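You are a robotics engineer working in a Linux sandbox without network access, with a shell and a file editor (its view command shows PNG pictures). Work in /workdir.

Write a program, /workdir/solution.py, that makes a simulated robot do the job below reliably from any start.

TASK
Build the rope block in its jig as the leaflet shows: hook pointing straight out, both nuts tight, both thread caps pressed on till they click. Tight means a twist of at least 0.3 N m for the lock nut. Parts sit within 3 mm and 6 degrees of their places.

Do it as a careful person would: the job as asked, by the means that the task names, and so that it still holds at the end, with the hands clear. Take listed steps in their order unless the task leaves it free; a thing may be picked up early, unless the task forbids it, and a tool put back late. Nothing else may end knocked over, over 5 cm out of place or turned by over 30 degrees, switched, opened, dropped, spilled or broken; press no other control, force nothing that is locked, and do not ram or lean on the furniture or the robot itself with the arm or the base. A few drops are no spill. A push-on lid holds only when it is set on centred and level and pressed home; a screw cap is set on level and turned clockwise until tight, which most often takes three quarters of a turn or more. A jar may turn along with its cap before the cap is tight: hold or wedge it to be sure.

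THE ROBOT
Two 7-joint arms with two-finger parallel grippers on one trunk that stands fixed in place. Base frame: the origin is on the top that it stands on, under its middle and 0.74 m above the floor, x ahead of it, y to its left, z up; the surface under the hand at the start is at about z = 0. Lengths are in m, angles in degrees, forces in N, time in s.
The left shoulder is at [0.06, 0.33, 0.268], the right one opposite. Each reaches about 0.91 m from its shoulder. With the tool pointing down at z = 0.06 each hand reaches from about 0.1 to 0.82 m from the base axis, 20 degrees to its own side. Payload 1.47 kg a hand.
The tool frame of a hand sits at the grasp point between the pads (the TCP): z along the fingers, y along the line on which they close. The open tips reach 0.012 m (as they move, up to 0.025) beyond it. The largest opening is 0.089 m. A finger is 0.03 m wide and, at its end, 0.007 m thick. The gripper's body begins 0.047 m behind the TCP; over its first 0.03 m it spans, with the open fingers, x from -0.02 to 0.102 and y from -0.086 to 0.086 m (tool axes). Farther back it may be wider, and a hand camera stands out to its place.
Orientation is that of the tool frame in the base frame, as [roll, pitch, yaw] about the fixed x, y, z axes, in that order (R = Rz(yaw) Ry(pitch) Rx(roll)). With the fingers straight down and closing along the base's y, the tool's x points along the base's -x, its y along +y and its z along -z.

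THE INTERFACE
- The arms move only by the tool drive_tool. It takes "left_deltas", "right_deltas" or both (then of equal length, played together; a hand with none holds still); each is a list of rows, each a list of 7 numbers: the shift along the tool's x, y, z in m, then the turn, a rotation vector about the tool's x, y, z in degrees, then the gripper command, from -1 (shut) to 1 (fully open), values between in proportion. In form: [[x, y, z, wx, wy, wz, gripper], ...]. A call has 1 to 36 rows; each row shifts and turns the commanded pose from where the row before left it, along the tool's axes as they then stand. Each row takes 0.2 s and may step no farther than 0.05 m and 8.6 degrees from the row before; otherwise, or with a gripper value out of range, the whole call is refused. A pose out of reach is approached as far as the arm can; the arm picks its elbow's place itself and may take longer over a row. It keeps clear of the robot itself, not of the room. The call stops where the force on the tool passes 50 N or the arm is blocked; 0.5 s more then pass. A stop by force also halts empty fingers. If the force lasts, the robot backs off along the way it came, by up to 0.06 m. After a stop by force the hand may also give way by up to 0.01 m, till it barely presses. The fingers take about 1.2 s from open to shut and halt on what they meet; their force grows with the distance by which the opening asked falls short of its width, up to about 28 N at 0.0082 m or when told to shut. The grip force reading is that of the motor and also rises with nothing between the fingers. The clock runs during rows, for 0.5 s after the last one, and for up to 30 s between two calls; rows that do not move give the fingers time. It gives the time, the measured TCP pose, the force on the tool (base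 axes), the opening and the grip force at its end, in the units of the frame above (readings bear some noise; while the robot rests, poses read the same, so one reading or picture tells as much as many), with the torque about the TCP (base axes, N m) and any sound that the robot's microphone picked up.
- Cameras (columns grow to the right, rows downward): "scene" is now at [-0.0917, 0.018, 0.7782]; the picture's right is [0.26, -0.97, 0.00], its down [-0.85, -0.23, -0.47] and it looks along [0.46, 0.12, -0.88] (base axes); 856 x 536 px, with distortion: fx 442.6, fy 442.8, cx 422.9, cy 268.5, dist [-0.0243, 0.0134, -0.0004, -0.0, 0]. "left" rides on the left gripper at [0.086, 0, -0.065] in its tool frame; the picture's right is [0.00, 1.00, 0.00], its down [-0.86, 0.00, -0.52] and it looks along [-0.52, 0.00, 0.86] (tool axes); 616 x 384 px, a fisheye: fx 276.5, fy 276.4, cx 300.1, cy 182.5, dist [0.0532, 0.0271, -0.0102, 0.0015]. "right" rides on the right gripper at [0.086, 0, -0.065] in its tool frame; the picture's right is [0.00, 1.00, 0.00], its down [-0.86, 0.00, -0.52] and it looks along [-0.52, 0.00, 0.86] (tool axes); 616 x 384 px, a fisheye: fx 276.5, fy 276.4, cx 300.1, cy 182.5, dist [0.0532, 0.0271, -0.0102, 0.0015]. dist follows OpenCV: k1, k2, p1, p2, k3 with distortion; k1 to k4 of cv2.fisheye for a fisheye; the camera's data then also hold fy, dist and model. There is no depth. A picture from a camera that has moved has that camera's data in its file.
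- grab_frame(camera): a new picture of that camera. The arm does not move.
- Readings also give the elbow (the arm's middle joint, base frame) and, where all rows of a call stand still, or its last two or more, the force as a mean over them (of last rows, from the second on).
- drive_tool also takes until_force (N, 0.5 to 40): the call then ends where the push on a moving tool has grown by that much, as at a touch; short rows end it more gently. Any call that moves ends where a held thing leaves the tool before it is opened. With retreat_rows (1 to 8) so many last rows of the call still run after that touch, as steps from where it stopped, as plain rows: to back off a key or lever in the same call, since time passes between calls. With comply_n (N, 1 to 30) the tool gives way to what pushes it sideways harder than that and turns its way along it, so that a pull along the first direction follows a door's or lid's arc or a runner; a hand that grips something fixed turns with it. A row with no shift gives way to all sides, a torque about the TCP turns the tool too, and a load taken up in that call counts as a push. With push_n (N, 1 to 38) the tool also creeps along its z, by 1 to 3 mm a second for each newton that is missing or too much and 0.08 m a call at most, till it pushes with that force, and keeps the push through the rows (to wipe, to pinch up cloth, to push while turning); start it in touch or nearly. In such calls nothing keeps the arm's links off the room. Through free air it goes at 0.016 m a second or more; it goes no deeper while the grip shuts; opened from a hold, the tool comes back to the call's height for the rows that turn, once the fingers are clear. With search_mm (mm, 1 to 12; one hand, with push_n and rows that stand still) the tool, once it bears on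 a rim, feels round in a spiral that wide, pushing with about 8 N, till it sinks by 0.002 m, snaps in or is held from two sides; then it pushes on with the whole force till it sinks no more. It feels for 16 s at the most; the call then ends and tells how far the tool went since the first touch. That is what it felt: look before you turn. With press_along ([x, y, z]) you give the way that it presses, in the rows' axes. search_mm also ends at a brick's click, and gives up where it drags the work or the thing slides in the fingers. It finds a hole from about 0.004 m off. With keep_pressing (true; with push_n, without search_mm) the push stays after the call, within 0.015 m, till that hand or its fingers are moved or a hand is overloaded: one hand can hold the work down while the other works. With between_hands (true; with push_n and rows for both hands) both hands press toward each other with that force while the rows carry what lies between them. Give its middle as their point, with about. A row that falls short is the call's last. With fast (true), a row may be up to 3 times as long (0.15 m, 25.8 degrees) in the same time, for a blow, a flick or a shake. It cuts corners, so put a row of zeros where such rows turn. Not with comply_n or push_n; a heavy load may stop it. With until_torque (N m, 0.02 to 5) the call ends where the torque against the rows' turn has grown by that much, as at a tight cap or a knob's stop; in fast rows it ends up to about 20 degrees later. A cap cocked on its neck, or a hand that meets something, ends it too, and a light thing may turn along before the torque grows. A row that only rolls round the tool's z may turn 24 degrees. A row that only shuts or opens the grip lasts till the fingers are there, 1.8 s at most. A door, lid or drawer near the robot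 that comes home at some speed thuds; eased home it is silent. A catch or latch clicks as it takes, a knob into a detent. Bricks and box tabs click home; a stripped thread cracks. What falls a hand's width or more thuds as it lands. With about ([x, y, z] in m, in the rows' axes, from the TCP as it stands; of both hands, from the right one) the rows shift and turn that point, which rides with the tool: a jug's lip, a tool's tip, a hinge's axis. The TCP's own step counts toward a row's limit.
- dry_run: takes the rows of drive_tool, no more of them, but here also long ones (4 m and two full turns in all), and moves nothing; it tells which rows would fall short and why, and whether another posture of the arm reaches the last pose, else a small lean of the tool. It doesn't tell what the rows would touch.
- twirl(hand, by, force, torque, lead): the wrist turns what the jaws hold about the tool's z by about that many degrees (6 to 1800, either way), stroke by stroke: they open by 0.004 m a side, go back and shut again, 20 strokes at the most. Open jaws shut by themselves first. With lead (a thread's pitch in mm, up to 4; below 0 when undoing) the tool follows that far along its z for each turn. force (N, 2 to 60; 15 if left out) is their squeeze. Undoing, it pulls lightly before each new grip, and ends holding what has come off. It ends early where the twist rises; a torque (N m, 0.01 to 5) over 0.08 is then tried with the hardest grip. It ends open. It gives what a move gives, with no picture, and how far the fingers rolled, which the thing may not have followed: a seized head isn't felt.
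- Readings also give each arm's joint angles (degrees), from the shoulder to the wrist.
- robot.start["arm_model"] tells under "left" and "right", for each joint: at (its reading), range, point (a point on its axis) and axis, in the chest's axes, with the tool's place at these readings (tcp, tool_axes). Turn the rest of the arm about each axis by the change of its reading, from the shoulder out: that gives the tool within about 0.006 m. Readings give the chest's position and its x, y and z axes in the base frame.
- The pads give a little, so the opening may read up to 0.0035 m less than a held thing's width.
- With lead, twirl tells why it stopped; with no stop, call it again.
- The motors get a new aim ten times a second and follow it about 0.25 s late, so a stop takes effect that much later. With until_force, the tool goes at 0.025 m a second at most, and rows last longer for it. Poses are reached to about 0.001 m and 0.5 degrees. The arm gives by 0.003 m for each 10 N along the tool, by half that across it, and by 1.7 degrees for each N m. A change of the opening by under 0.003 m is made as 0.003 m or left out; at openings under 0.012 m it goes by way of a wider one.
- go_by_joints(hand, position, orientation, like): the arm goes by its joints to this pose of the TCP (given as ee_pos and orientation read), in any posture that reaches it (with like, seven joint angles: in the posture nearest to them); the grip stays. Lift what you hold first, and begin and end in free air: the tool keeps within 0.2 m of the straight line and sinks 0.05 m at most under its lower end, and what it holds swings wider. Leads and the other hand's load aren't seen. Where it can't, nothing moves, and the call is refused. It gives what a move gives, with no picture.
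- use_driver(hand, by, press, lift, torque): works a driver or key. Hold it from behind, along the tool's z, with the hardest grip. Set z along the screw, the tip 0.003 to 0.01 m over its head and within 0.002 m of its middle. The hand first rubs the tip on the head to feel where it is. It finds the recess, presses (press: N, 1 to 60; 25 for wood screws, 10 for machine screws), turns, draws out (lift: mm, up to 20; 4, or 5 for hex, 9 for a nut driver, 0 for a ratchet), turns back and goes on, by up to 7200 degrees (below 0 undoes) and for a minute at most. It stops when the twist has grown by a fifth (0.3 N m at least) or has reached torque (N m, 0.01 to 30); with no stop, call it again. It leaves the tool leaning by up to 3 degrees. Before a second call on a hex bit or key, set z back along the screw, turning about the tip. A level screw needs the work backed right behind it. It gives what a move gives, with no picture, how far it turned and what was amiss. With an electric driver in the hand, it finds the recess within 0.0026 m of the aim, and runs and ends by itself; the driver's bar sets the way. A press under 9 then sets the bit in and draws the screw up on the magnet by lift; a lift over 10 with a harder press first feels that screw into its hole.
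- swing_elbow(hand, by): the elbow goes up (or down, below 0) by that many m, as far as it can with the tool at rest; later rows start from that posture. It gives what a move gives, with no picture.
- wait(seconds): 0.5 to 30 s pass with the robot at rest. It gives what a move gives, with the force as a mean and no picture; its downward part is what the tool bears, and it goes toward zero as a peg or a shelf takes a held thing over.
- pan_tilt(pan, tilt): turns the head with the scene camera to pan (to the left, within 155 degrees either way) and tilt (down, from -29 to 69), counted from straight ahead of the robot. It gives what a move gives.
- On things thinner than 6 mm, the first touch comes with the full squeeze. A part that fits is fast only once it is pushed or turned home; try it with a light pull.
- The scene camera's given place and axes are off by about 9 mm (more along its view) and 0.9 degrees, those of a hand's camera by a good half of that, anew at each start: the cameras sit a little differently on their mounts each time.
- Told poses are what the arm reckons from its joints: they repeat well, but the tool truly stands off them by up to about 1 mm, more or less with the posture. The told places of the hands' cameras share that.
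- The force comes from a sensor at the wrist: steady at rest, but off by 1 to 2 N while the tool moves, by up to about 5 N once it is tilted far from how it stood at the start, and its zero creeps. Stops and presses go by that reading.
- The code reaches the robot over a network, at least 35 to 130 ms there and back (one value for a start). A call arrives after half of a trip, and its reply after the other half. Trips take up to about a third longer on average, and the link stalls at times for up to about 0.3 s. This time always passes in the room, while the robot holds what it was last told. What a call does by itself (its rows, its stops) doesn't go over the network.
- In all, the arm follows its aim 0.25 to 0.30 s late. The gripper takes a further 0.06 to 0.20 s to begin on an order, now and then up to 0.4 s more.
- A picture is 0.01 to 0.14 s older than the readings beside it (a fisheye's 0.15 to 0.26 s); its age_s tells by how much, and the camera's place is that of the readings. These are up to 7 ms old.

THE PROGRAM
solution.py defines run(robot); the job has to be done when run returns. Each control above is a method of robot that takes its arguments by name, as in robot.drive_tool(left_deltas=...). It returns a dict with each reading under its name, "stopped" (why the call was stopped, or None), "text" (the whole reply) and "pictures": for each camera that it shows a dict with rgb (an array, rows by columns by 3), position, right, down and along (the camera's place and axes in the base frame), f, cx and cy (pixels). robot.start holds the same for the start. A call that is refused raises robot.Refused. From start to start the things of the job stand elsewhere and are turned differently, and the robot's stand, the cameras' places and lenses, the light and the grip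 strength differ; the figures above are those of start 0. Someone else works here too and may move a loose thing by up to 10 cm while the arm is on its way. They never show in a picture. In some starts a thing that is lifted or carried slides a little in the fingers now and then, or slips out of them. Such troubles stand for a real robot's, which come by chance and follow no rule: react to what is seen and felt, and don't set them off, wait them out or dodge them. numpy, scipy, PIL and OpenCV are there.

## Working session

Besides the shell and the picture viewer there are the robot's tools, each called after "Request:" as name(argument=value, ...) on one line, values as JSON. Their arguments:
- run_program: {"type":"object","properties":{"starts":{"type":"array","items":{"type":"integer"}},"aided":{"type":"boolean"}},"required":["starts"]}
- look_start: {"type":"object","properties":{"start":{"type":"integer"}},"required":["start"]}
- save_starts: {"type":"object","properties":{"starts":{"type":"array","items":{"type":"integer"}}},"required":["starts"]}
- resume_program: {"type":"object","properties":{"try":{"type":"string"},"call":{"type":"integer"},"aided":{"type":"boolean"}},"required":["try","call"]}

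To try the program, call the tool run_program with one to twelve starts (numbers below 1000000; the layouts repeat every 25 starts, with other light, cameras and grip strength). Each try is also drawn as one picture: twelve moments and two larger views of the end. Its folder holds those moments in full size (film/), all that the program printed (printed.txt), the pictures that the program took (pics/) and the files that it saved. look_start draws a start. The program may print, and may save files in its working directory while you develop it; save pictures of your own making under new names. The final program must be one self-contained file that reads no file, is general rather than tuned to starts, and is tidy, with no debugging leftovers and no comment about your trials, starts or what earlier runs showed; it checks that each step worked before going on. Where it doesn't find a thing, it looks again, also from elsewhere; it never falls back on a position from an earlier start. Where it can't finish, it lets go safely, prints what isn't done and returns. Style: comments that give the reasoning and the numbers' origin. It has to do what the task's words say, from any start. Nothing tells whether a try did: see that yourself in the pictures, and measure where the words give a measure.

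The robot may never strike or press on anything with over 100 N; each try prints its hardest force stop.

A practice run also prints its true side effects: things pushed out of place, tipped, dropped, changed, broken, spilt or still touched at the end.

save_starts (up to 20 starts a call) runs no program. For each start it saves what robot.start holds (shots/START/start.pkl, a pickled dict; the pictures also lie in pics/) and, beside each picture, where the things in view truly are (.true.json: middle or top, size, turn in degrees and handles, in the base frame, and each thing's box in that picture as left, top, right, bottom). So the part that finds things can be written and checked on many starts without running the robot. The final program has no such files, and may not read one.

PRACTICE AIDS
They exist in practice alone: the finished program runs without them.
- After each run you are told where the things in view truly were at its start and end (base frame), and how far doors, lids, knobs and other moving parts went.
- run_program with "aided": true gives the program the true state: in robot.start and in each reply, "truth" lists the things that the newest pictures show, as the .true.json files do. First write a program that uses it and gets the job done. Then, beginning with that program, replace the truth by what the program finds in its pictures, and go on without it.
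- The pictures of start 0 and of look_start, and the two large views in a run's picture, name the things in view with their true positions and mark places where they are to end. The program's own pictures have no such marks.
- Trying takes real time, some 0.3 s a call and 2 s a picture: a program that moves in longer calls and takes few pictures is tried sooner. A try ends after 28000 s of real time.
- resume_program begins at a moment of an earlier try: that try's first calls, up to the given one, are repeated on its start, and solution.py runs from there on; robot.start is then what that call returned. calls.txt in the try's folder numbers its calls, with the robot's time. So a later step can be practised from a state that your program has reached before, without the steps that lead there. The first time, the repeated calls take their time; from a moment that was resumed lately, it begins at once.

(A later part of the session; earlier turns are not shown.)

```bash
cd /workdir && cat src/d_parts.py src/e_find.py
```

```text
# --------------------------------------------------------------------------
# The parts' shapes, measured in calibrated close-ups. Each has its origin on the underside,
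# in the middle of its (main) hole; x runs toward a plate's small hole, the hook's bend or a
# flat of the nut.
# --------------------------------------------------------------------------

PIN_GAP = 0.046
PIN_SHOULDER, PIN_TOP = 0.074, 0.096     # the pins are 12 mm thick up to the first, then 10 mm
BORE = 0.0064                            # radius of the holes that go over the pins
BIG_END, SMALL_END = 0.029, 0.015        # radii of the plates' teardrop
JIG_TOP, RAIL_TOP = 0.012, 0.014         # the pinned plate lies flush with the jig's board

# The hook's bar: x, y and radius along its middle line, which lies 7.5 mm up.
HOOK_BAR = np.array([(14.1, -0.3, 5.8), (26.2, 0.8, 6.2), (46.1, 18.6, 6.8), (59.3, 20.6, 6.9),
                     (71.0, 12.7, 7.6), (75.2, 0.4, 7.6), (70.7, -12.9, 6.9), (60.0, -20.1, 5.5),
                     (48.0, -21.5, 3.9), (39.6, -25.2, 1.7)]) / 1000


def circle(radius, z, x=0.0, count=36):
    """Points and tangents of a level circle; the tangents run counter-clockwise."""
    angle = (np.arange(count) + 0.5) * 2 * np.pi / count
    out = np.column_stack([np.cos(angle), np.sin(angle), 0 * angle])
    return out * radius + [x, 0, z], np.cross(UP, out)


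def polygon(corners, z, spacing):
    """Evenly spaced points and tangents along a closed level polygon."""
    closed = np.vstack([corners, corners[:1]])
    length = np.r_[0, np.cumsum(np.linalg.norm(np.diff(closed, axis=0), axis=1))]
    count = round(length[-1] / spacing)
    at = (np.arange(count) + 0.5) * length[-1] / count
    here, ahead = (np.column_stack([*(np.interp(s, length, c) for c in closed.T), 0 * at + z])
                   for s in (at, at + 1e-5))
    return here, (ahead - here) / np.linalg.norm(ahead - here, axis=1)[:, None]


def teardrop(grow=0.0):
    """Corners of the plates' outline, counter-clockwise."""
    flank = math.degrees(math.acos((BIG_END - SMALL_END) / PIN_GAP))
    big = [(BIG_END + grow) * heading(a) for a in np.linspace(flank, 360 - flank, 60)]
    small = [(SMALL_END + grow) * heading(a) + [PIN_GAP, 0] for a in np.linspace(-flank, flank, 30)]
    return np.array(big + small)


def joined(*edges):
    return np.vstack([edge[0] for edge in edges]), np.vstack([edge[1] for edge in edges])


def hook_bar(shares):
    """Middle points, directions and radii of the hook's bar at these shares of each stretch."""
    steps = np.diff(HOOK_BAR, axis=0)
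    at = np.vstack([HOOK_BAR[:-1] + share * steps for share in shares])
    along = np.tile(steps * [1, 1, 0], (len(shares), 1))
    return at * [1, 1, 0] + 0.0075 * UP, along / np.linalg.norm(along, axis=1)[:, None], at[:, 2:]


def hook_edges(eye):
    middle, along, radius = hook_bar((0.25, 0.42, 0.58, 0.75))
    aside = np.cross(along, eye - middle)
    aside *= radius / np.linalg.norm(aside, axis=1)[:, None]
    return joined(circle(0.015, 0.015), circle(0.0099, 0.015), (middle + aside, along), (middle - aside, -along))


def pin_edges(eye, main_from, hook_from):
    """The edges of both pins, each above the height from which it is bare."""
    edges = []
    for x, bare in ((0.0, main_from), (PIN_GAP, hook_from)):
        if bare > PIN_TOP:
            continue
        toward = eye[:2] - [x, 0]
        for radius, low, high in ((0.006, 0.0, PIN_SHOULDER), (0.0049, PIN_SHOULDER, PIN_TOP)):
            z = np.arange(max(low + 0.002, bare + 0.004), high - 0.002, 0.0025)
            grazing = math.degrees(math.acos(min(1.0, radius / np.linalg.norm(toward))))
            for side in (1, -1):
                xy = radius * heading(bearing(toward) + side * grazing) + [x, 0]
                edges.append((np.column_stack([0 * z + xy[0], 0 * z + xy[1], z]), np.outer(0 * z + side, UP)))
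        rim, tangents = circle(0.0049, PIN_TOP - 0.001, x, 24)       # under the chamfered end
        far = np.cross(tangents, UP)[:, :2] @ toward < 0
        edges += [circle(0.0037, PIN_TOP + 0.0007, x, 16), (rim[far], tangents[far])]
    return joined(*edges)


def ring(inner, outer, x=0.0):
    """Points that fill a level ring."""
    return np.vstack([circle(r, 0, x, 24)[0] for r in np.linspace(inner, outer, 3)])


@dataclass(eq=False)
class Kind:
    name: str
    radius: float           # of the round end, by which all but the hook are gripped
    height: float
    edges: object           # eye -> edge points and tangents
    top: tuple              # (colour, inner radius, outer radius) that tells it from the part below it
    colours: tuple          # (colour, inner radius, outer radius, least share) round the hole
    tail: tuple = ()        # (colour, points, least share) that tell how it is turned
    foot: float = 0.0       # height at which it lies ready
    tip_rise: float = 0.002     # the fingertips' height above its underside in a grip

    def discs(self):
        """Its footprint as circles (x, y, radius)."""
        if self is HOOK:
            middle, _, radius = hook_bar((0.0, 0.5))
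            return [(0, 0, self.radius), *np.hstack([middle[:, :2], radius])]
        if self.tail:
            return [(PIN_GAP * u, 0, BIG_END + (SMALL_END - BIG_END) * u) for u in (0, 0.35, 0.7, 1)]
        return [(0, 0, self.radius * (1.15 if self is NUT else 1))]

    def points(self):
        return np.vstack([circle(radius, z, x, 12)[0] + [0, y, 0]
                          for x, y, radius in self.discs() for z in (0, self.height)])

    def turns(self):
        """The turns to try when its edges are sought: any for a nut, a few degrees for the rest."""
        return range(-30, 30, 10) if self is NUT else range(-6, 7, 2) if self.tail else (0,)

    def width(self):
        return 0.0135 if self is HOOK else 2 * self.radius

    def opening(self):
        """The hook's eye and tip leave little room beside its shank."""
        return self.width() + (0.008 if self is HOOK else 0.014)


def round_kind(name, radius, height, rims, top, colours, **more):
    edge = joined(*(circle(*rim) for rim in rims))
    return Kind(name, radius, height, lambda eye: edge, top, colours, **more)


def plate_kind(name, height, foot, colour, least, around, grow=0.0003):
    edge = joined(polygon(teardrop(grow), height, 0.003), *(circle(BORE, height, x, 24) for x in (0, PIN_GAP)))
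    inside, outside = (polygon(teardrop(by), 0, 0.004)[0] for by in (-0.005, 0.004))
    return Kind(name, BIG_END, height, lambda eye: edge, (colour, 0.0078, 0.010),
                ((colour, 0.010, 0.027, least), ("no " + colour, 0.031, 0.036, 0.55), around),
                ((colour, inside[inside[:, 0] > 0.02], least), ("no " + colour, outside[outside[:, 0] > 0.02], 0.6)),
                foot, 0.0005)


def leaflet_edges(eye):
    """The lower and the side edges of the A3 leaflet, which leans back by 27 degrees."""
    points, tangents = polygon(np.array([(-0.21, 0), (0.21, 0), (0.21, 0.297), (-0.21, 0.297)]), 0, 0.01)
    axes = turn("x", 63)
    keep = (points[:, 1] < 0.2) & (eye @ axes[:, 2] > 0.03)
    return points[keep] @ axes.T, tangents[keep] @ axes.T


SHEAVE = round_kind("sheave", 0.028, 0.016, ((0.028, 0.0154), (0.0109, 0.016), (BORE, 0.016)), ("brass", 0.0078, 0.010),
                    (("grey", 0.015, 0.026, 0.7), ("brass", 0.0075, 0.0105, 0.35), ("bench", 0.034, 0.04, 0.25)))
SPACER = round_kind("spacer", 0.011, 0.016, ((0.0108, 0.016), (BORE, 0.016)), ("black", 0.0075, 0.010),
                    (("black", 0.007, 0.0105, 0.6), ("dark", 0.0, 0.007, 0.7), ("no black", 0.014, 0.018, 0.6),
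                     ("bench", 0.018, 0.024, 0.45)), tip_rise=0.004)
BUSH = round_kind("brass bush", 0.0095, 0.016, ((0.009, 0.016), (BORE, 0.016)), ("brass", 0.007, 0.0086),
                  (("brass", 0.007, 0.0088, 0.45), ("dark", 0.0, 0.004, 0.6), ("no yellow", 0.011, 0.015, 0.85),
                   ("bench", 0.013, 0.019, 0.45)), tip_rise=0.004)
CAP = round_kind("thread cap", 0.009, 0.015, ((0.009, 0.0135),), ("orange", 0.0, 0.007),
                 (("orange", 0.0, 0.008, 0.7), ("no orange", 0.011, 0.015, 0.6), ("bench", 0.017, 0.022, 0.35)),
                 tip_rise=0.003)
NUT_EDGE = joined(polygon(np.array([0.0098 * heading(a) for a in range(30, 390, 60)]), 0.012, 0.0016),
                  circle(0.005, 0.012, count=24))
NUT = Kind("lock nut", 0.0085, 0.012, lambda eye: NUT_EDGE, ("grey", 0.006, 0.008),
           (("grey", 0.006, 0.008, 0.55), ("dark", 0.0, 0.003, 0.2), ("no grey", 0.012, 0.015, 0.6),
            ("bench", 0.013, 0.018, 0.3)))
HOOK = Kind("hook", 0.015, 0.015, hook_edges, ("yellow", 0.0112, 0.014),
            (("yellow", 0.0112, 0.014, 0.5), ("no yellow", 0.0, 0.008, 0.7), ("no yellow", 0.018, 0.022, 0.65)),
            (("yellow", hook_bar((0.25, 0.75))[0] * [1, 1, 0], 0.7),), tip_rise=0.001)
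DIVIDER = plate_kind("divider plate", 0.004, RAIL_TOP, "grey", 0.6, ("bench", 0.034, 0.046, 0.4))
TOP_PLATE = plate_kind("top plate", 0.006, RAIL_TOP, "red", 0.6, ("bench", 0.034, 0.046, 0.4))
# The pins hide some of the pinned plate, and the edge of its pocket adds 1.3 mm.
PINNED_PLATE = plate_kind("pinned plate", JIG_TOP, 0.0, "red", 0.45, ("wood", 0.034, 0.046, 0.6), grow=0.0013)


# --------------------------------------------------------------------------
# Finding things in a picture
# --------------------------------------------------------------------------

def ramp(values, zero, one):
    return np.clip((values - zero) / (one - zero), 0, 1)


def colours_of(tone):
    """How much each place looks like each material, from 0 to 1.

    The bounds lie between the materials' colours as measured under changing light, in logs
    relative to the table (light, red, blue): steel (-0.1 to 0.8, 0.13, 0.19), black plastic
    (-0.8, 0.14, 0.16), brass (-0.1, 0.3, -0.4), yellow (0.3, 0.3, -1.0), orange (-0.2, 0.85,
    -0.6), red (-0.7, 1.1, 0.1), wood (0.27, 0.31, -0.09).
    """
    light = np.log(tone[..., 1])
    red, blue = np.log(tone[..., 0]) - light, np.log(tone[..., 2]) - light
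    table = ramp(np.hypot(red, blue), 0.12, 0.06)
    grey = ramp(blue, 0.04, 0.11) * ramp(red, 0.32, 0.22) * ramp(light, -0.45, -0.25)
    wood = ramp(np.hypot(red - 0.31, blue + 0.09), 0.16, 0.08) * ramp(light, -0.6, -0.3)
    return {
        "table": table, "grey": grey, "wood": wood, "bench": np.maximum(table, wood),
        "paper": ramp(red, 0.08, 0.14) * ramp(red, 0.45, 0.35) * ramp(light, 0.05, 0.2) * ramp(blue, 0.0, 0.06),
        "dark": ramp(light, -0.1, -0.5),
        "black": ramp(light, -0.35, -0.55) * ramp(red, 0.4, 0.3) * ramp(blue, -0.1, 0.03),
        "brass": ramp(blue, -0.1, -0.22) * ramp(red, 0.08, 0.18) * ramp(red, 0.6, 0.45) * ramp(light, -0.7, -0.45),
        "yellow": ramp(blue, -0.4, -0.6) * ramp(red, 0.6, 0.45) * ramp(light, -0.2, 0.0),
        "orange": ramp(red, 0.45, 0.6) * ramp(blue, -0.15, -0.3),
        "red": ramp(red, 0.6, 0.8) * ramp(blue, -0.2, -0.08),
        "blue": ramp(blue, 0.45, 0.65) * ramp(red, 0.0, -0.2),
    }


class Map:
    """Pictures redrawn as one view from straight above, true to scale at the parts' height."""

    def __init__(self, low, high, cell, level=0.015, eye=None):
        self.corner, self.cell, self.level, self.eye = np.asarray(low, float), cell, level, eye
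        x, y = np.meshgrid(np.arange(low[0], high[0], cell), np.arange(low[1], high[1], cell))
        self.points = np.dstack([x, y, 0 * x + level]).astype(np.float32)
        self.total, self.weight = np.zeros(self.points.shape, np.float32), np.zeros(x.shape, np.float32)
        self.colours = None

    def add(self, view, solids=(), slant=55):
        """Close and steep views count most; none is used beyond `slant` degrees from the vertical."""
        eye = view.camera()[0]
        low, high = (np.maximum(0, (eye[:2] + s * 1.45 * eye[2] - self.corner) / self.cell).astype(int)
                     for s in (-1, 1))
        part = np.s_[low[1]:high[1], low[0]:high[0]]
        if self.weight[part].size:
            distance = np.linalg.norm(self.points[part] - eye, axis=-1)
            steep = (eye[2] - self.level) / distance
            pixels = view.project(self.points[part])
            usable = sample(view.unhidden(solids), pixels) * (steep > heading(slant)[0])
            weight = usable * steep ** 12 / distance ** 2
            self.total[part] += weight[..., None] * sample(view.tone, pixels)
            self.weight[part] += weight
        self.colours = None
        return self

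    def colour(self, name):
        if self.colours is None:
            seen = (self.weight > 0).astype(np.float32)
            tone = (self.total + 1e-9) / (self.weight[..., None] + 1e-9)
            self.colours = {key: share * seen for key, share in colours_of(tone).items()} | {"seen": seen}
        return self.colours["seen"] - self.colours[name[3:]] if name.startswith("no ") else self.colours[name]

    def ring_share(self, colour, inner, outer):
        half = math.ceil(outer / self.cell) + 1
        radius = np.hypot(*np.mgrid[-half:half + 1, -half:half + 1]) * self.cell
        kernel = np.clip(np.minimum(radius - inner, outer - radius) / self.cell + 0.5, 0, 1)
        return cv2.filter2D(self.colour(colour), -1, kernel / kernel.sum(), borderType=cv2.BORDER_CONSTANT)

    def cells(self, points):
        return (points[..., :2] - self.corner) / self.cell

    def true_place(self, xy, z):
        """Where a thing at height z lies that the map shows at xy; known for a map of one picture."""
        if self.eye is None:
            return xy
        return self.eye[:2] + (xy - self.eye[:2]) * (self.eye[2] - z) / (self.eye[2] - self.level)

    def shows(self, part):
        """Whether the map covers a part's place, with enough around it to find it there."""
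        around = np.vstack([part.kind.points(), circle(part.kind.radius + 0.015, 0)[0]])
        cells = self.cells(apply(part.pose, around))
        inside = (cells > 0).all() and (cells < np.array(self.weight.shape[::-1]) - 1).all()
        return inside and sample(self.colour("seen"), cells).min() > 0.5

    def find(self, kind):
        """The places where the kind's colours are seen, as (score, pose), the best first."""
        score = np.float32(1)
        for colour, inner, outer, least in kind.colours:
            share = self.ring_share(colour, inner, outer)
            score = score * share * (share >= least)
        found = []
        for _ in range(10):
            row, column = np.unravel_index(score.argmax(), score.shape)
            best, xy, yaw = float(score[row, column]), self.points[row, column, :2], 0.0
            if best <= 0:
                break
            cv2.circle(score, (int(column), int(row)), round(1.6 * kind.radius / self.cell), 0, -1)
            if kind.tail:
                yaws = np.arange(0, 360, 2.0)
                fits = np.ones(len(yaws))
                for colour, points, least in kind.tail:
                    turned = np.array([apply(flat_pose(xy, 0, a), points) for a in yaws])
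                    share = sample(self.colour(colour), self.cells(turned)).mean(1)
                    fits *= share * (share >= least)
                best, yaw = best * fits.max(), bearing(sum(heading(a) for a in yaws[fits >= 0.95 * fits.max()]))
            if best > 0:
                found.append((best ** (1 / len(kind.colours + kind.tail)), flat_pose(xy, kind.foot, yaw)))
        return sorted(found, key=lambda item: -item[0])

    def find_leaflet(self, jig):
        """The leaflet's lower edge: 0.42 m of paper with table before it, facing the jig.

        Returns the pose of the edge's middle, its y pointing back, or None.
        """
        half = math.ceil(0.27 / self.cell)
        y, x = np.mgrid[-half:half + 1, -half:half + 1] * self.cell
        best, pose = 0.25, None
        for yaw in range(0, 360, 2):
            u, v = (x * c + y * s for c, s in (heading(yaw), heading(yaw + 90)))
            score = (self.points[..., :2] - jig[0][:2]) @ heading(yaw + 90) > 0.1
            for colour, patch in (("paper", (abs(u) < 0.21) & (abs(v - 0.015) < 0.01)),
                                  ("table", (abs(u) < 0.21) & (abs(v + 0.017) < 0.01)),
                                  ("no paper", (abs(abs(u) - 0.235) < 0.02) & (abs(v - 0.005) < 0.015))):
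                score = score * cv2.filter2D(self.colour(colour), -1, patch / patch.sum())
            if score.max() > best:
                best, pose = score.max(), flat_pose(self.points.reshape(-1, 3)[score.argmax()], 0, yaw)
        return pose


def close_up(view, solids=()):
    """The map of one picture, at about its own resolution and up to 46 degrees from the vertical."""
    eye = view.camera()[0]
    chart = Map(eye[:2] - 1.05 * eye[2], eye[:2] + 1.05 * eye[2], min(eye[2] / 220, 0.0015), eye=eye)
    return chart.add(view, solids, 46)


def fit_level(views, masks, edges, pose, spread, windows):
    """Fits the place and turn of a shape that lies level; returns its pose and the fit's share."""
    def place(x):
        return compose(pose, flat_pose(x, 0, x[2])), None

    x, share = fit_edges(views, masks, lambda x, eye: edges(eye), place, [spread[0], *spread], windows)
    return place(x)[0], share


def locate(views, masks, edges, pose, reach, turns):
    """As `fit_level`, for a shape within `reach` of a pose and turned from it by one of `turns`.

    Rims and bores lie so close together that a fit could settle on the wrong ones, so it
    begins from the point of a grid where the whole outline lies best on edges.
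    """
    steps = np.arange(-reach, reach + 1e-6, 0.0005)
    shifts = np.array([(x, y, 0) for x in steps for y in steps if math.hypot(x, y) <= reach]) @ pose[1].T
    starts = []
    for yaw in turns:
        start, score = compose(pose, flat_pose((0, 0), 0, yaw)), np.zeros(len(shifts))
        for view, mask in zip(views, masks):
            points, tangents = edges(apply(invert(start), view.camera()[0]))
            pixels = view.project(apply(start, points) + shifts[:, None])
            slope = np.linalg.norm(view.slope(pixels, view.trace(start, points, tangents)[1]), axis=-1)
            score += ((np.tanh(slope / 12) - 0.5) * sample(mask, pixels)).sum(1)      # hidden points are neutral
        starts.append((score.max(), (start[0] + shifts[score.argmax()], start[1])))
    start = max(starts, key=lambda item: item[0])[1]
    return fit_level(views, masks, edges, start, (0.001, 3.0 if len(turns) > 1 else 1e-3), (1.5, 1.0, 1.0))


def calibrate(views, jig):
    """Fits the camera's mount and the pinned plate's pose to pictures from all round the jig.

    The told mount is off by several millimetres, while the bores leave 0.4 mm of play. The
    plate's outline gives a first fit; the pins' tips, 84 mm higher, then fix the rest.
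    """
    hand = views[0].hand
    # The mount's error shifts the plate another way in each picture, so the mean place is near the truth.
    finds = [find for view in views for find in close_up(view).find(PINNED_PLATE)[:1]]
    if finds:
        best = max(finds, key=lambda find: find[0])[1]
        seen = [pose for _, pose in finds if math.dist(pose[0], best[0]) < 0.025]
        jig = flat_pose(np.mean([pose[0] for pose in seen], axis=0), 0, bearing(sum(pose[1][:, 0] for pose in seen)))
    rim = polygon(teardrop(0.0013), JIG_TOP, 0.002)
    for edges, spread, windows in (
            (lambda x, eye: rim, (0.006, 1.0, 0.01, 5.0), (12, 6, 3, 1.5, 1)),
            (lambda x, eye: joined(rim, pin_edges(eye, JIG_TOP + 0.004, JIG_TOP + 0.004)),
             (0.003, 0.5, 0.002, 1.0), (2, 1.5, 1, 1))):
        def place(x, jig=jig, mount=hand.mount):
            return (compose(jig, flat_pose(x[6:8], 0, x[8])),
                    compose(mount, (x[:3], Rotation.from_rotvec(x[3:6], degrees=True).as_matrix())))

        x, share = fit_edges(views, [view.unhidden(margin=12) for view in views], edges, place,
                             np.repeat(spread, (3, 3, 2, 1)), windows)
        jig, hand.mount = place(x)
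    return jig, share
```

```bash
cd /workdir && cat src/f_bench.py src/g_move.py
```

```text
# --------------------------------------------------------------------------
# What stands where, and how far a hand stays from it
# --------------------------------------------------------------------------

class Solid:
    """A box, given by its ranges in a frame and widened by `radius`; a line so becomes a cylinder."""

    def __init__(self, frame, x, y, z, radius=0.0):
        ranges = np.array([x, y, z], float)
        self.pose = apply(frame, ranges.mean(1)), frame[1]
        self.half, self.radius = np.ptp(ranges, axis=1) / 2, radius
        self.extent = np.abs(frame[1]) @ (self.half + [radius, radius, 0])     # along the base's axes

    def distance(self, points):
        q = np.abs((points - self.pose[0]) @ self.pose[1]) - self.half
        x, y, z = q.T
        aside = np.hypot(np.maximum(x, 0), np.maximum(y, 0)) + np.minimum(np.maximum(x, y), 0) - self.radius
        return np.hypot(np.maximum(aside, 0), np.maximum(z, 0)) + np.minimum(np.maximum(aside, z), 0)

    def points(self):
        box = box_points(-self.half, self.half, 0.06)
        return apply(self.pose, (box[:, None] + circle(self.radius, 0, count=10)[0]).reshape(-1, 3))


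def post(frame, radius, low, high, x=0.0, y=0.0):
    return Solid(frame, (x, x), (y, y), (low, high), radius)


@dataclass(eq=False)
class Part:
    kind: Kind
    pose: tuple
    score: float = 1.0

    def offset(self, other):
        """How far the farthest bit of it lies from the same bit of another part."""
        spots = [(x, y, 0) for x, y, _ in self.kind.discs()]
        return np.linalg.norm(apply(self.pose, spots) - apply(other.pose, spots), axis=1).max()

    def solids(self):
        return [post(self.pose, radius, 0, self.kind.height, x, y) for x, y, radius in self.kind.discs()]


@functools.cache
def hand_points(opening):
    """The surface of the fingers, and that of the hand above them with its camera and wrist."""
    boxes = finger_boxes(opening)
    links = min(0.086, opening / 2 + 0.05)
    body = [((-0.02, -links, -0.09), (0.02, links, -0.047)), ((0.02, -0.025, -0.10), (0.11, 0.025, -0.047)),
            ((-0.04, -0.055, -0.18), (0.04, 0.055, -0.085))]
    return (np.vstack([box_points(*box, 0.005) for box in boxes[:4]]),
            np.vstack([*(box_points(*box, 0.008) for box in boxes[4:] + body),
                       *(circle(0.05, z, count=16)[0] for z in np.arange(-0.29, -0.17, 0.02))]))


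class Bench:
    """Everything on the table. Places in the jig are given in the frame of the pinned plate."""

    def __init__(self, hands):
        self.hands = hands
        self.origin = flat_pose((0, 0), 0)
        self.robot = [post(self.origin, 0.05, 0, 0.02), post(self.origin, 0.04, 0, 0.7)]     # the mast
        for hand in hands:
            self.robot += [post(self.origin, 0.065, 0, 0.02, *hand.shoulder[:2]),
                           post(self.origin, 0.052, 0, 0.2, *hand.shoulder[:2]),
                           post(self.origin, 0.07, 0.2, 0.35, *hand.shoulder[:2])]
        # The robot keeps its hands out of a wider collar round each column than the column itself.
        self.collars = [post(self.origin, 0.097, 0.055, 0.1, *hand.shoulder[:2]) for hand in hands]
        self.leaflet, self.walls, self.rack, self.spanner = [], [], [], []
        self.jig = None         # the pinned plate's pose as it lay at first, square in its pocket
        self.plate = None       # the same now; it has 1 mm and 3 degrees of play
        self.loose, self.built = [], []

    def set_leaflet(self, pose):
        """The leaflet leans on a foot 0.193 m deep. It stands at the back of the table, so
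        the wall is taken to begin 0.04 m behind it, though not within the arms' own bulk."""
        self.leaflet = [Solid(compose(pose, (np.zeros(3), turn("x", 63))), (-0.21, 0.21), (0, 0.297), (-0.006, 0)),
                        Solid(pose, (-0.21, 0.21), (0, 0.193), (0, 0.008)),
                        Solid(pose, (-0.17, 0.17), (0.1, 0.193), (0, 0.2))]
        yaw = bearing(pose[1][:, 0])
        room = flat_pose((0, 0), 0, yaw + wrap(bearing(self.jig[1][:, 0]) - yaw, 90))
        behind = max(*(apply(pose, [(-0.21, 0.233, 0), (0.21, 0.233, 0)]) @ room[1][:, 1]),
                     *(hand.shoulder @ room[1][:, 1] + 0.13 for hand in self.hands))
        self.walls = [Solid(room, (-2, 2), (behind, behind + 1), (0, 2))]

    def set_rack(self):
        """The rack's rails lie under the plates, 0.012 m to the small end's side of their main holes."""
        holes = apply(invert(self.jig), [part.pose[0] for part in self.loose if part.kind.foot])
        if len(holes):
            x = np.median(holes[:, 0]) + 0.012
            self.rack = [Solid(self.jig, (x - 0.03, x + 0.03), (holes[:, 1].min() - 0.05, holes[:, 1].max() + 0.05),
                               (0, RAIL_TOP - 0.003))]

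    def set_spanner(self, blue):
        """The spanner stands in a small block, its blue handle 0.085 m long and on top."""
        middle = blue.mean(0)
        frame = flat_pose(middle, 0, bearing(np.linalg.svd(blue - middle, full_matrices=False)[2][0]))
        self.spanner = [Solid(frame, (-0.038, 0.038), (0, 0), (0.083, 0.102), 0.011),
                        post(frame, 0.015, 0, 0.09), Solid(frame, (-0.024, 0.024), (-0.024, 0.024), (0, 0.03))]

    def board(self):
        """The jig's board, and the block on which the hook rests."""
        return [Solid(self.jig, (-0.052, 0.128), (-0.051, 0.051), (0, JIG_TOP)),
                Solid(self.jig, (0.094, 0.128), (-0.041, 0.041), (0, 0.032))]

    def pins(self):
        return [post(self.plate, 0.006, 0, PIN_TOP, x) for x in (0, PIN_GAP)]

    def stack(self):
        parts = [Part(part.kind, compose(self.plate, part.pose)) for part in self.built]
        return self.pins() + [solid for part in parts for solid in part.solids()]

    def bare_from(self, x):
        """The height above which the pin at `x` is bare."""
        return max([JIG_TOP] + [part.pose[0][2] + part.kind.height for part in self.built
                                if part.pose[0][0] == x or part.kind.foot])

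    def screens(self):
        """Point sets of all that stands tall and so hides the table."""
        solids = self.robot + self.leaflet + self.spanner + (self.stack() if self.built else [])
        return [points[points[:, 2] < 0.3] for points in (solid.points() for solid in solids)]

    def fixed(self):
        return self.robot + self.leaflet + self.walls + self.spanner + self.rack

    def obstacles(self, hand, without=None, jig=True):
        """All that a hand must keep clear of; the other arm counts as parked straight ahead."""
        other = next(h for h in self.hands if h is not hand.plain)
        parked = flat_pose(other.shoulder, 0)
        solids = self.fixed() + self.collars + [Solid(parked, (-0.2, 0.41), (-0.085, 0.085), (0.33, 0.8)),
                                                post(parked, 0.125, 0.39, 0.8, -0.03)]      # its upper arm
        if jig:
            solids += self.board() + self.stack()
        return solids + [solid for part in self.loose if part is not without for solid in part.solids()]

    def clearance(self, hand, pose, opening, solids, load=None, swing=20.0):
        """The gap, up to 0.02 m, that is left beyond the margins; negative if there is none.

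        The margins are 1 mm at the fingers, 4 mm at the hand and its load, and the links' own
        thickness along the forearm. Driven by its tool, the arm lets its elbow wander aside.
        """
        if not hand.reaches(pose):
            return -1.0
        fingers, body = hand_points(round(opening, 3))
        points = apply(pose, np.vstack([fingers, body] + ([] if load is None else [load])))
        margins = np.where(np.arange(len(points)) < len(fingers), 0.001, 0.004)
        gap = min(0.02, points[len(fingers):len(fingers) + len(body), 2].min() - 0.006)
        lowest, highest = points.min(0) - 0.025, points.max(0) + 0.025
        for solid in solids:
            low, high = solid.pose[0] - solid.extent, solid.pose[0] + solid.extent
            if (low < highest).all() and (high > lowest).all():
                near = points[:, 2] < high[2] + 0.025
                gap = (solid.distance(points[near]) - margins[near]).min(initial=gap)
        for side in (-swing, swing):
            forearm = np.linspace(*hand.arm(pose, side), 6)
            for solid in self.leaflet + self.walls:
                gap = min(gap, (solid.distance(forearm) - np.linspace(0.055, 0.11, 6)).min())
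        return gap

    def lying(self, kind):
        return [part for part in self.loose if part.kind is kind]

    def ground(self, place):
        """The height of what lies under a place: the rack's rails, the jig's board or the table."""
        spot = np.array([[*place[:2], 0.004]])
        for solids, height in ((self.rack, RAIL_TOP), (self.board(), JIG_TOP)):
            if any(solid.distance(spot)[0] < 0 for solid in solids):
                return height
        return 0.0

    def on_open_table(self, kind, xy):
        """Whether a loose part can lie there at all; what seems to lie elsewhere is a false find.

        The dark gaps between the table's edge and the wall look much like spacers.
        """
        spot = np.array([[*xy, 0.004]])
        solids = self.robot + self.leaflet + self.spanner + self.board() + ([] if kind.foot else self.rack)
        return (all(solid.distance(spot)[0] > 0.004 for solid in solids)
                and all(wall.distance(spot)[0] > 0.06 for wall in self.walls))

    def notice(self, chart, kinds, sure=()):
        """Brings the list of loose parts up to date with what a map shows.

        Colours place a part only to some millimetres, so one that is found about where it
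        was known to be keeps its place. Nor do they count against parts that are `sure`.
        """
        taken = [(apply(part.pose, (x, y, 0))[:2], radius) for part in sure for x, y, radius in part.kind.discs()]
        for kind in kinds:
            found = [Part(kind, pose, score) for score, pose in chart.find(kind)
                     if score > (0.7 if kind.tail else 0.75) and self.on_open_table(kind, pose[0][:2])]
            for part in found if self.rack else ():
                z = self.ground(part.pose[0])
                part.pose[0][:] = *chart.true_place(part.pose[0][:2], z + kind.height), z
            found = [part for part in found if all(math.dist(part.pose[0][:2], xy) > r + 0.006 for xy, r in taken)]
            for part in self.lying(kind):
                same = next((new for new in found if new.offset(part) < 0.008), None)
                if same:
                    part.score = max(part.score, same.score)
                    found.remove(same)
                elif part not in sure and (chart.shows(part) or any(
                        math.dist(new.pose[0], part.pose[0]) < 2 * kind.radius for new in found)):
                    self.loose.remove(part)
            self.loose += found


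# --------------------------------------------------------------------------
# Ways and grips
# --------------------------------------------------------------------------

def grasps(kind):
    """The tool's poses, in a part's frame, from which that part can be gripped, as (lean, pose).

    The hook is taken by the slanting stretch of its shank, the only place where it cannot
    pivot between the pads; all else across the round end. A leaning tool reaches close to the
    shoulder or far from it. It holds the part near its fingers' lower corners.
    """
    spot = (0.0344, 0.0091) if kind is HOOK else (0, 0)
    yaws = ((37.3, 217.3) if kind is HOOK else (0, 180) if kind.tail
            else range(30, 390, 60) if kind is NUT else range(0, 360, 15))
    for lean in (0, -6, 10, -12) + (() if kind is HOOK else (20, -20, 28, -30, -40)):
        shift = 0.0 if kind is HOOK else float(np.clip(lean / 1500, -0.008, 0.008))
        rise = max(kind.tip_rise, 0.0005 + (0.015 - abs(shift)) * abs(math.sin(math.radians(lean))))
        if rise <= 0.6 * kind.height:
            for yaw in yaws:
                axes = tool_axes(yaw, lean)
                yield lean, (np.array([*spot, rise]) - axes @ [shift, 0, tip_reach(kind.width())], axes)


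def hover(pose):
    """The pose above a grip from which the part is looked at; a lean that lowers the camera needs more."""
    return raised(pose, 0.075 + 0.002 * max(0, yaw_and_lean(pose[1])[1]))


class Mover:
    """Plans and makes the moves. One arm works at a time while the other is parked."""

    def __init__(self, bench):
        self.bench = bench
        self.active = None
        self.failed = []        # (hand, pose) that the robot could not reach

    def has_failed(self, hand, pose):
        return any(hand is h and math.dist(pose[0], p[0]) < 0.02 and np.trace(pose[1].T @ p[1]) > 2.98
                   for h, p in self.failed)

    def failures_near(self, hand, pose):
        """How often the arm has failed with its wrist about there."""
        return sum(hand is h and math.dist(apply(pose, (0, 0, -0.25)), apply(p, (0, 0, -0.25))) < 0.05
                   for h, p in self.failed)

    def clear(self, hand, poses, opening, solids, load=None, swing=20.0):
        return all(self.bench.clearance(hand, pose, opening, solids, load, swing) > 0 for pose in poses)

    def ways_up(self, hand, pose, height):
        """Ways from a pose up to a height: straight up, or else first out of the robot's corners."""
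        radius, azimuth, z, roll, lean = hand.polar(pose)
        within = (hand.from_polar(r, azimuth, max(z, height), roll, lean) for r in np.arange(radius, 0.1, -0.02))
        yield [pose] + hand.line(next(filter(hand.reaches, within), pose), pose)
        if radius < 0.25 or abs(azimuth) > 70:
            for limit in (60, 30, 0) if radius < 0.25 else (70,):
                out = hand.from_polar(max(radius, 0.28), np.clip(azimuth, -limit, limit), z, roll, lean)
                yield [pose] + hand.arc(out, pose) + hand.line(raised(out, max(0, height - z)), out)

    def route(self, hand, start, goal, opening, solids, load=None):
        """The lowest clear way between two poses, or None."""
        if not self.clear(hand, [goal], opening, solids, load):
            return None
        for height in (0.0, 0.14, 0.18, 0.24, HIGH):
            ups, downs = ([way for way in self.ways_up(hand, pose, height)
                           if self.clear(hand, way[1:], opening, solids, load)] for pose in (start, goal))
            for up, down in itertools.product(ups, downs):
                across = hand.arc(down[-1], up[-1])
                if self.clear(hand, across, opening, solids, load):
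                    return up[1:] + across + down[-2::-1]
        return None

    def approach(self, hand, goal, opening):
        """A high pose from which the goal is in easy reach, and the way down from it; or None."""
        radius, azimuth, _, roll, lean = hand.polar(goal)
        solids = self.bench.obstacles(hand)
        if hand.flip:       # as the wrist turns over, the tool swings out by 0.2 m
            highs = [hand.from_polar(r, hand.side * a, HIGH, roll, 0) for r, a in ((0.3, 0), (0.42, -25))]
            highs = [high for high in highs if all(wall.distance(high[0][None]) > 0.3 for wall in self.bench.walls)]
        else:
            highs = [hand.from_polar(r, np.clip(azimuth, -limit, limit), HIGH, roll, tilt) for r, limit, tilt in (
                (np.clip(radius, 0.3, 0.55), 80, 0), (0.48, 80, 0), (0.48, 80, lean), (0.38, 80, 0), (0.38, 30, 0))]
        for high in highs:
            if self.clear(hand, [high], opening, solids):
                way = self.route(hand, high, goal, opening, solids)
                if way:
                    return high, way
        return None

    def rise(self, hand):
        """Takes an empty hand up to the travelling height."""
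        if hand.aim[0][2] < HIGH - 0.02:
            found = self.approach(hand, hand.aim, hand.opening)
            if found:
                hand.move(found[1][-2::-1] + [found[0]])
            else:
                radius, azimuth, _, roll, _ = hand.polar(hand.aim)
                hand.lift(0.14)
                hand.move(hand.line(hand.from_polar(np.clip(radius, 0.3, 0.55), azimuth, HIGH, roll, 0)))

    def swing(self, hand, high):
        """Goes between high poses, on a wider arc where the elbow would swing back to the wall."""
        plain = hand.plain
        if hand.reading("joint angles")[5] < 0:         # the wrist is flipped
            plain.unfold(hand.aim)
        if not self.clear(plain, hand.arc(high), hand.opening, self.bench.walls, swing=0.0):
            for pose in (hand.aim, high):
                plain.unfold(hand.from_polar(0.48, *hand.polar(pose)[1:]))
        plain.unfold(high)
        if hand.flip:
            hand.unfold(high)

    def park(self):
        if self.active:
            self.rise(self.active)
            self.swing(self.active.plain, self.active.from_polar(0.3, 0, HIGH, 0, 0))
            self.active = None

    def drive(self, hand, poses, rest=0):
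        """Follows a way after asking the robot; a goal that it cannot reach is not tried again."""
        try:
            if not hand.can_follow(poses):
                raise Trouble(f"the {hand.name} arm cannot get there")
            hand.move(poses, rest)
        except Trouble:
            self.failed.append((hand, poses[-1]))
            raise

    def travel(self, hand, goal, opening):
        """Takes an empty hand to a pose: directly if it is near, else by way of a high pose."""
        way = None
        if hand is not self.active:
            self.park()
        elif math.dist(hand.aim[0], goal[0]) < 0.13 and abs(hand.polar(hand.aim)[3] - hand.polar(goal)[3]) < 65:
            way = self.route(hand, hand.aim, goal, max(opening, hand.opening), self.bench.obstacles(hand))
        self.active = hand
        if not way:
            found = self.approach(hand, goal, opening)
            if not found:
                self.failed.append((hand, goal))
                raise Trouble(f"the {hand.name} arm has no clear way")
            self.rise(hand)
            self.swing(hand, found[0])
            way = found[1]
        hand.opening = opening
        self.drive(hand, way)

    def reach_down(self, hand, pose, short):
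        """Goes from the hover pose to just before a pose, if the robot can follow all the way."""
        way = hand.line(backed(pose, 0.075), step=0.02)
        way += hand.line(backed(pose, short), way[-1], 0.02)
        if not hand.can_follow(way + [pose]):
            self.failed.append((hand, hover(pose)))
            raise Trouble(f"the {hand.name} arm cannot reach down there")
        hand.move(way, rest=1)

    def carry(self, hand, held, goal):
        load = apply(held.pose, held.kind.points())
        way = self.route(hand, hand.aim, goal, held.kind.width(), self.bench.obstacles(hand), load)
        if not way:
            raise Trouble(f"there is no clear way for the {held.kind.name}")
        self.drive(hand, way)
```

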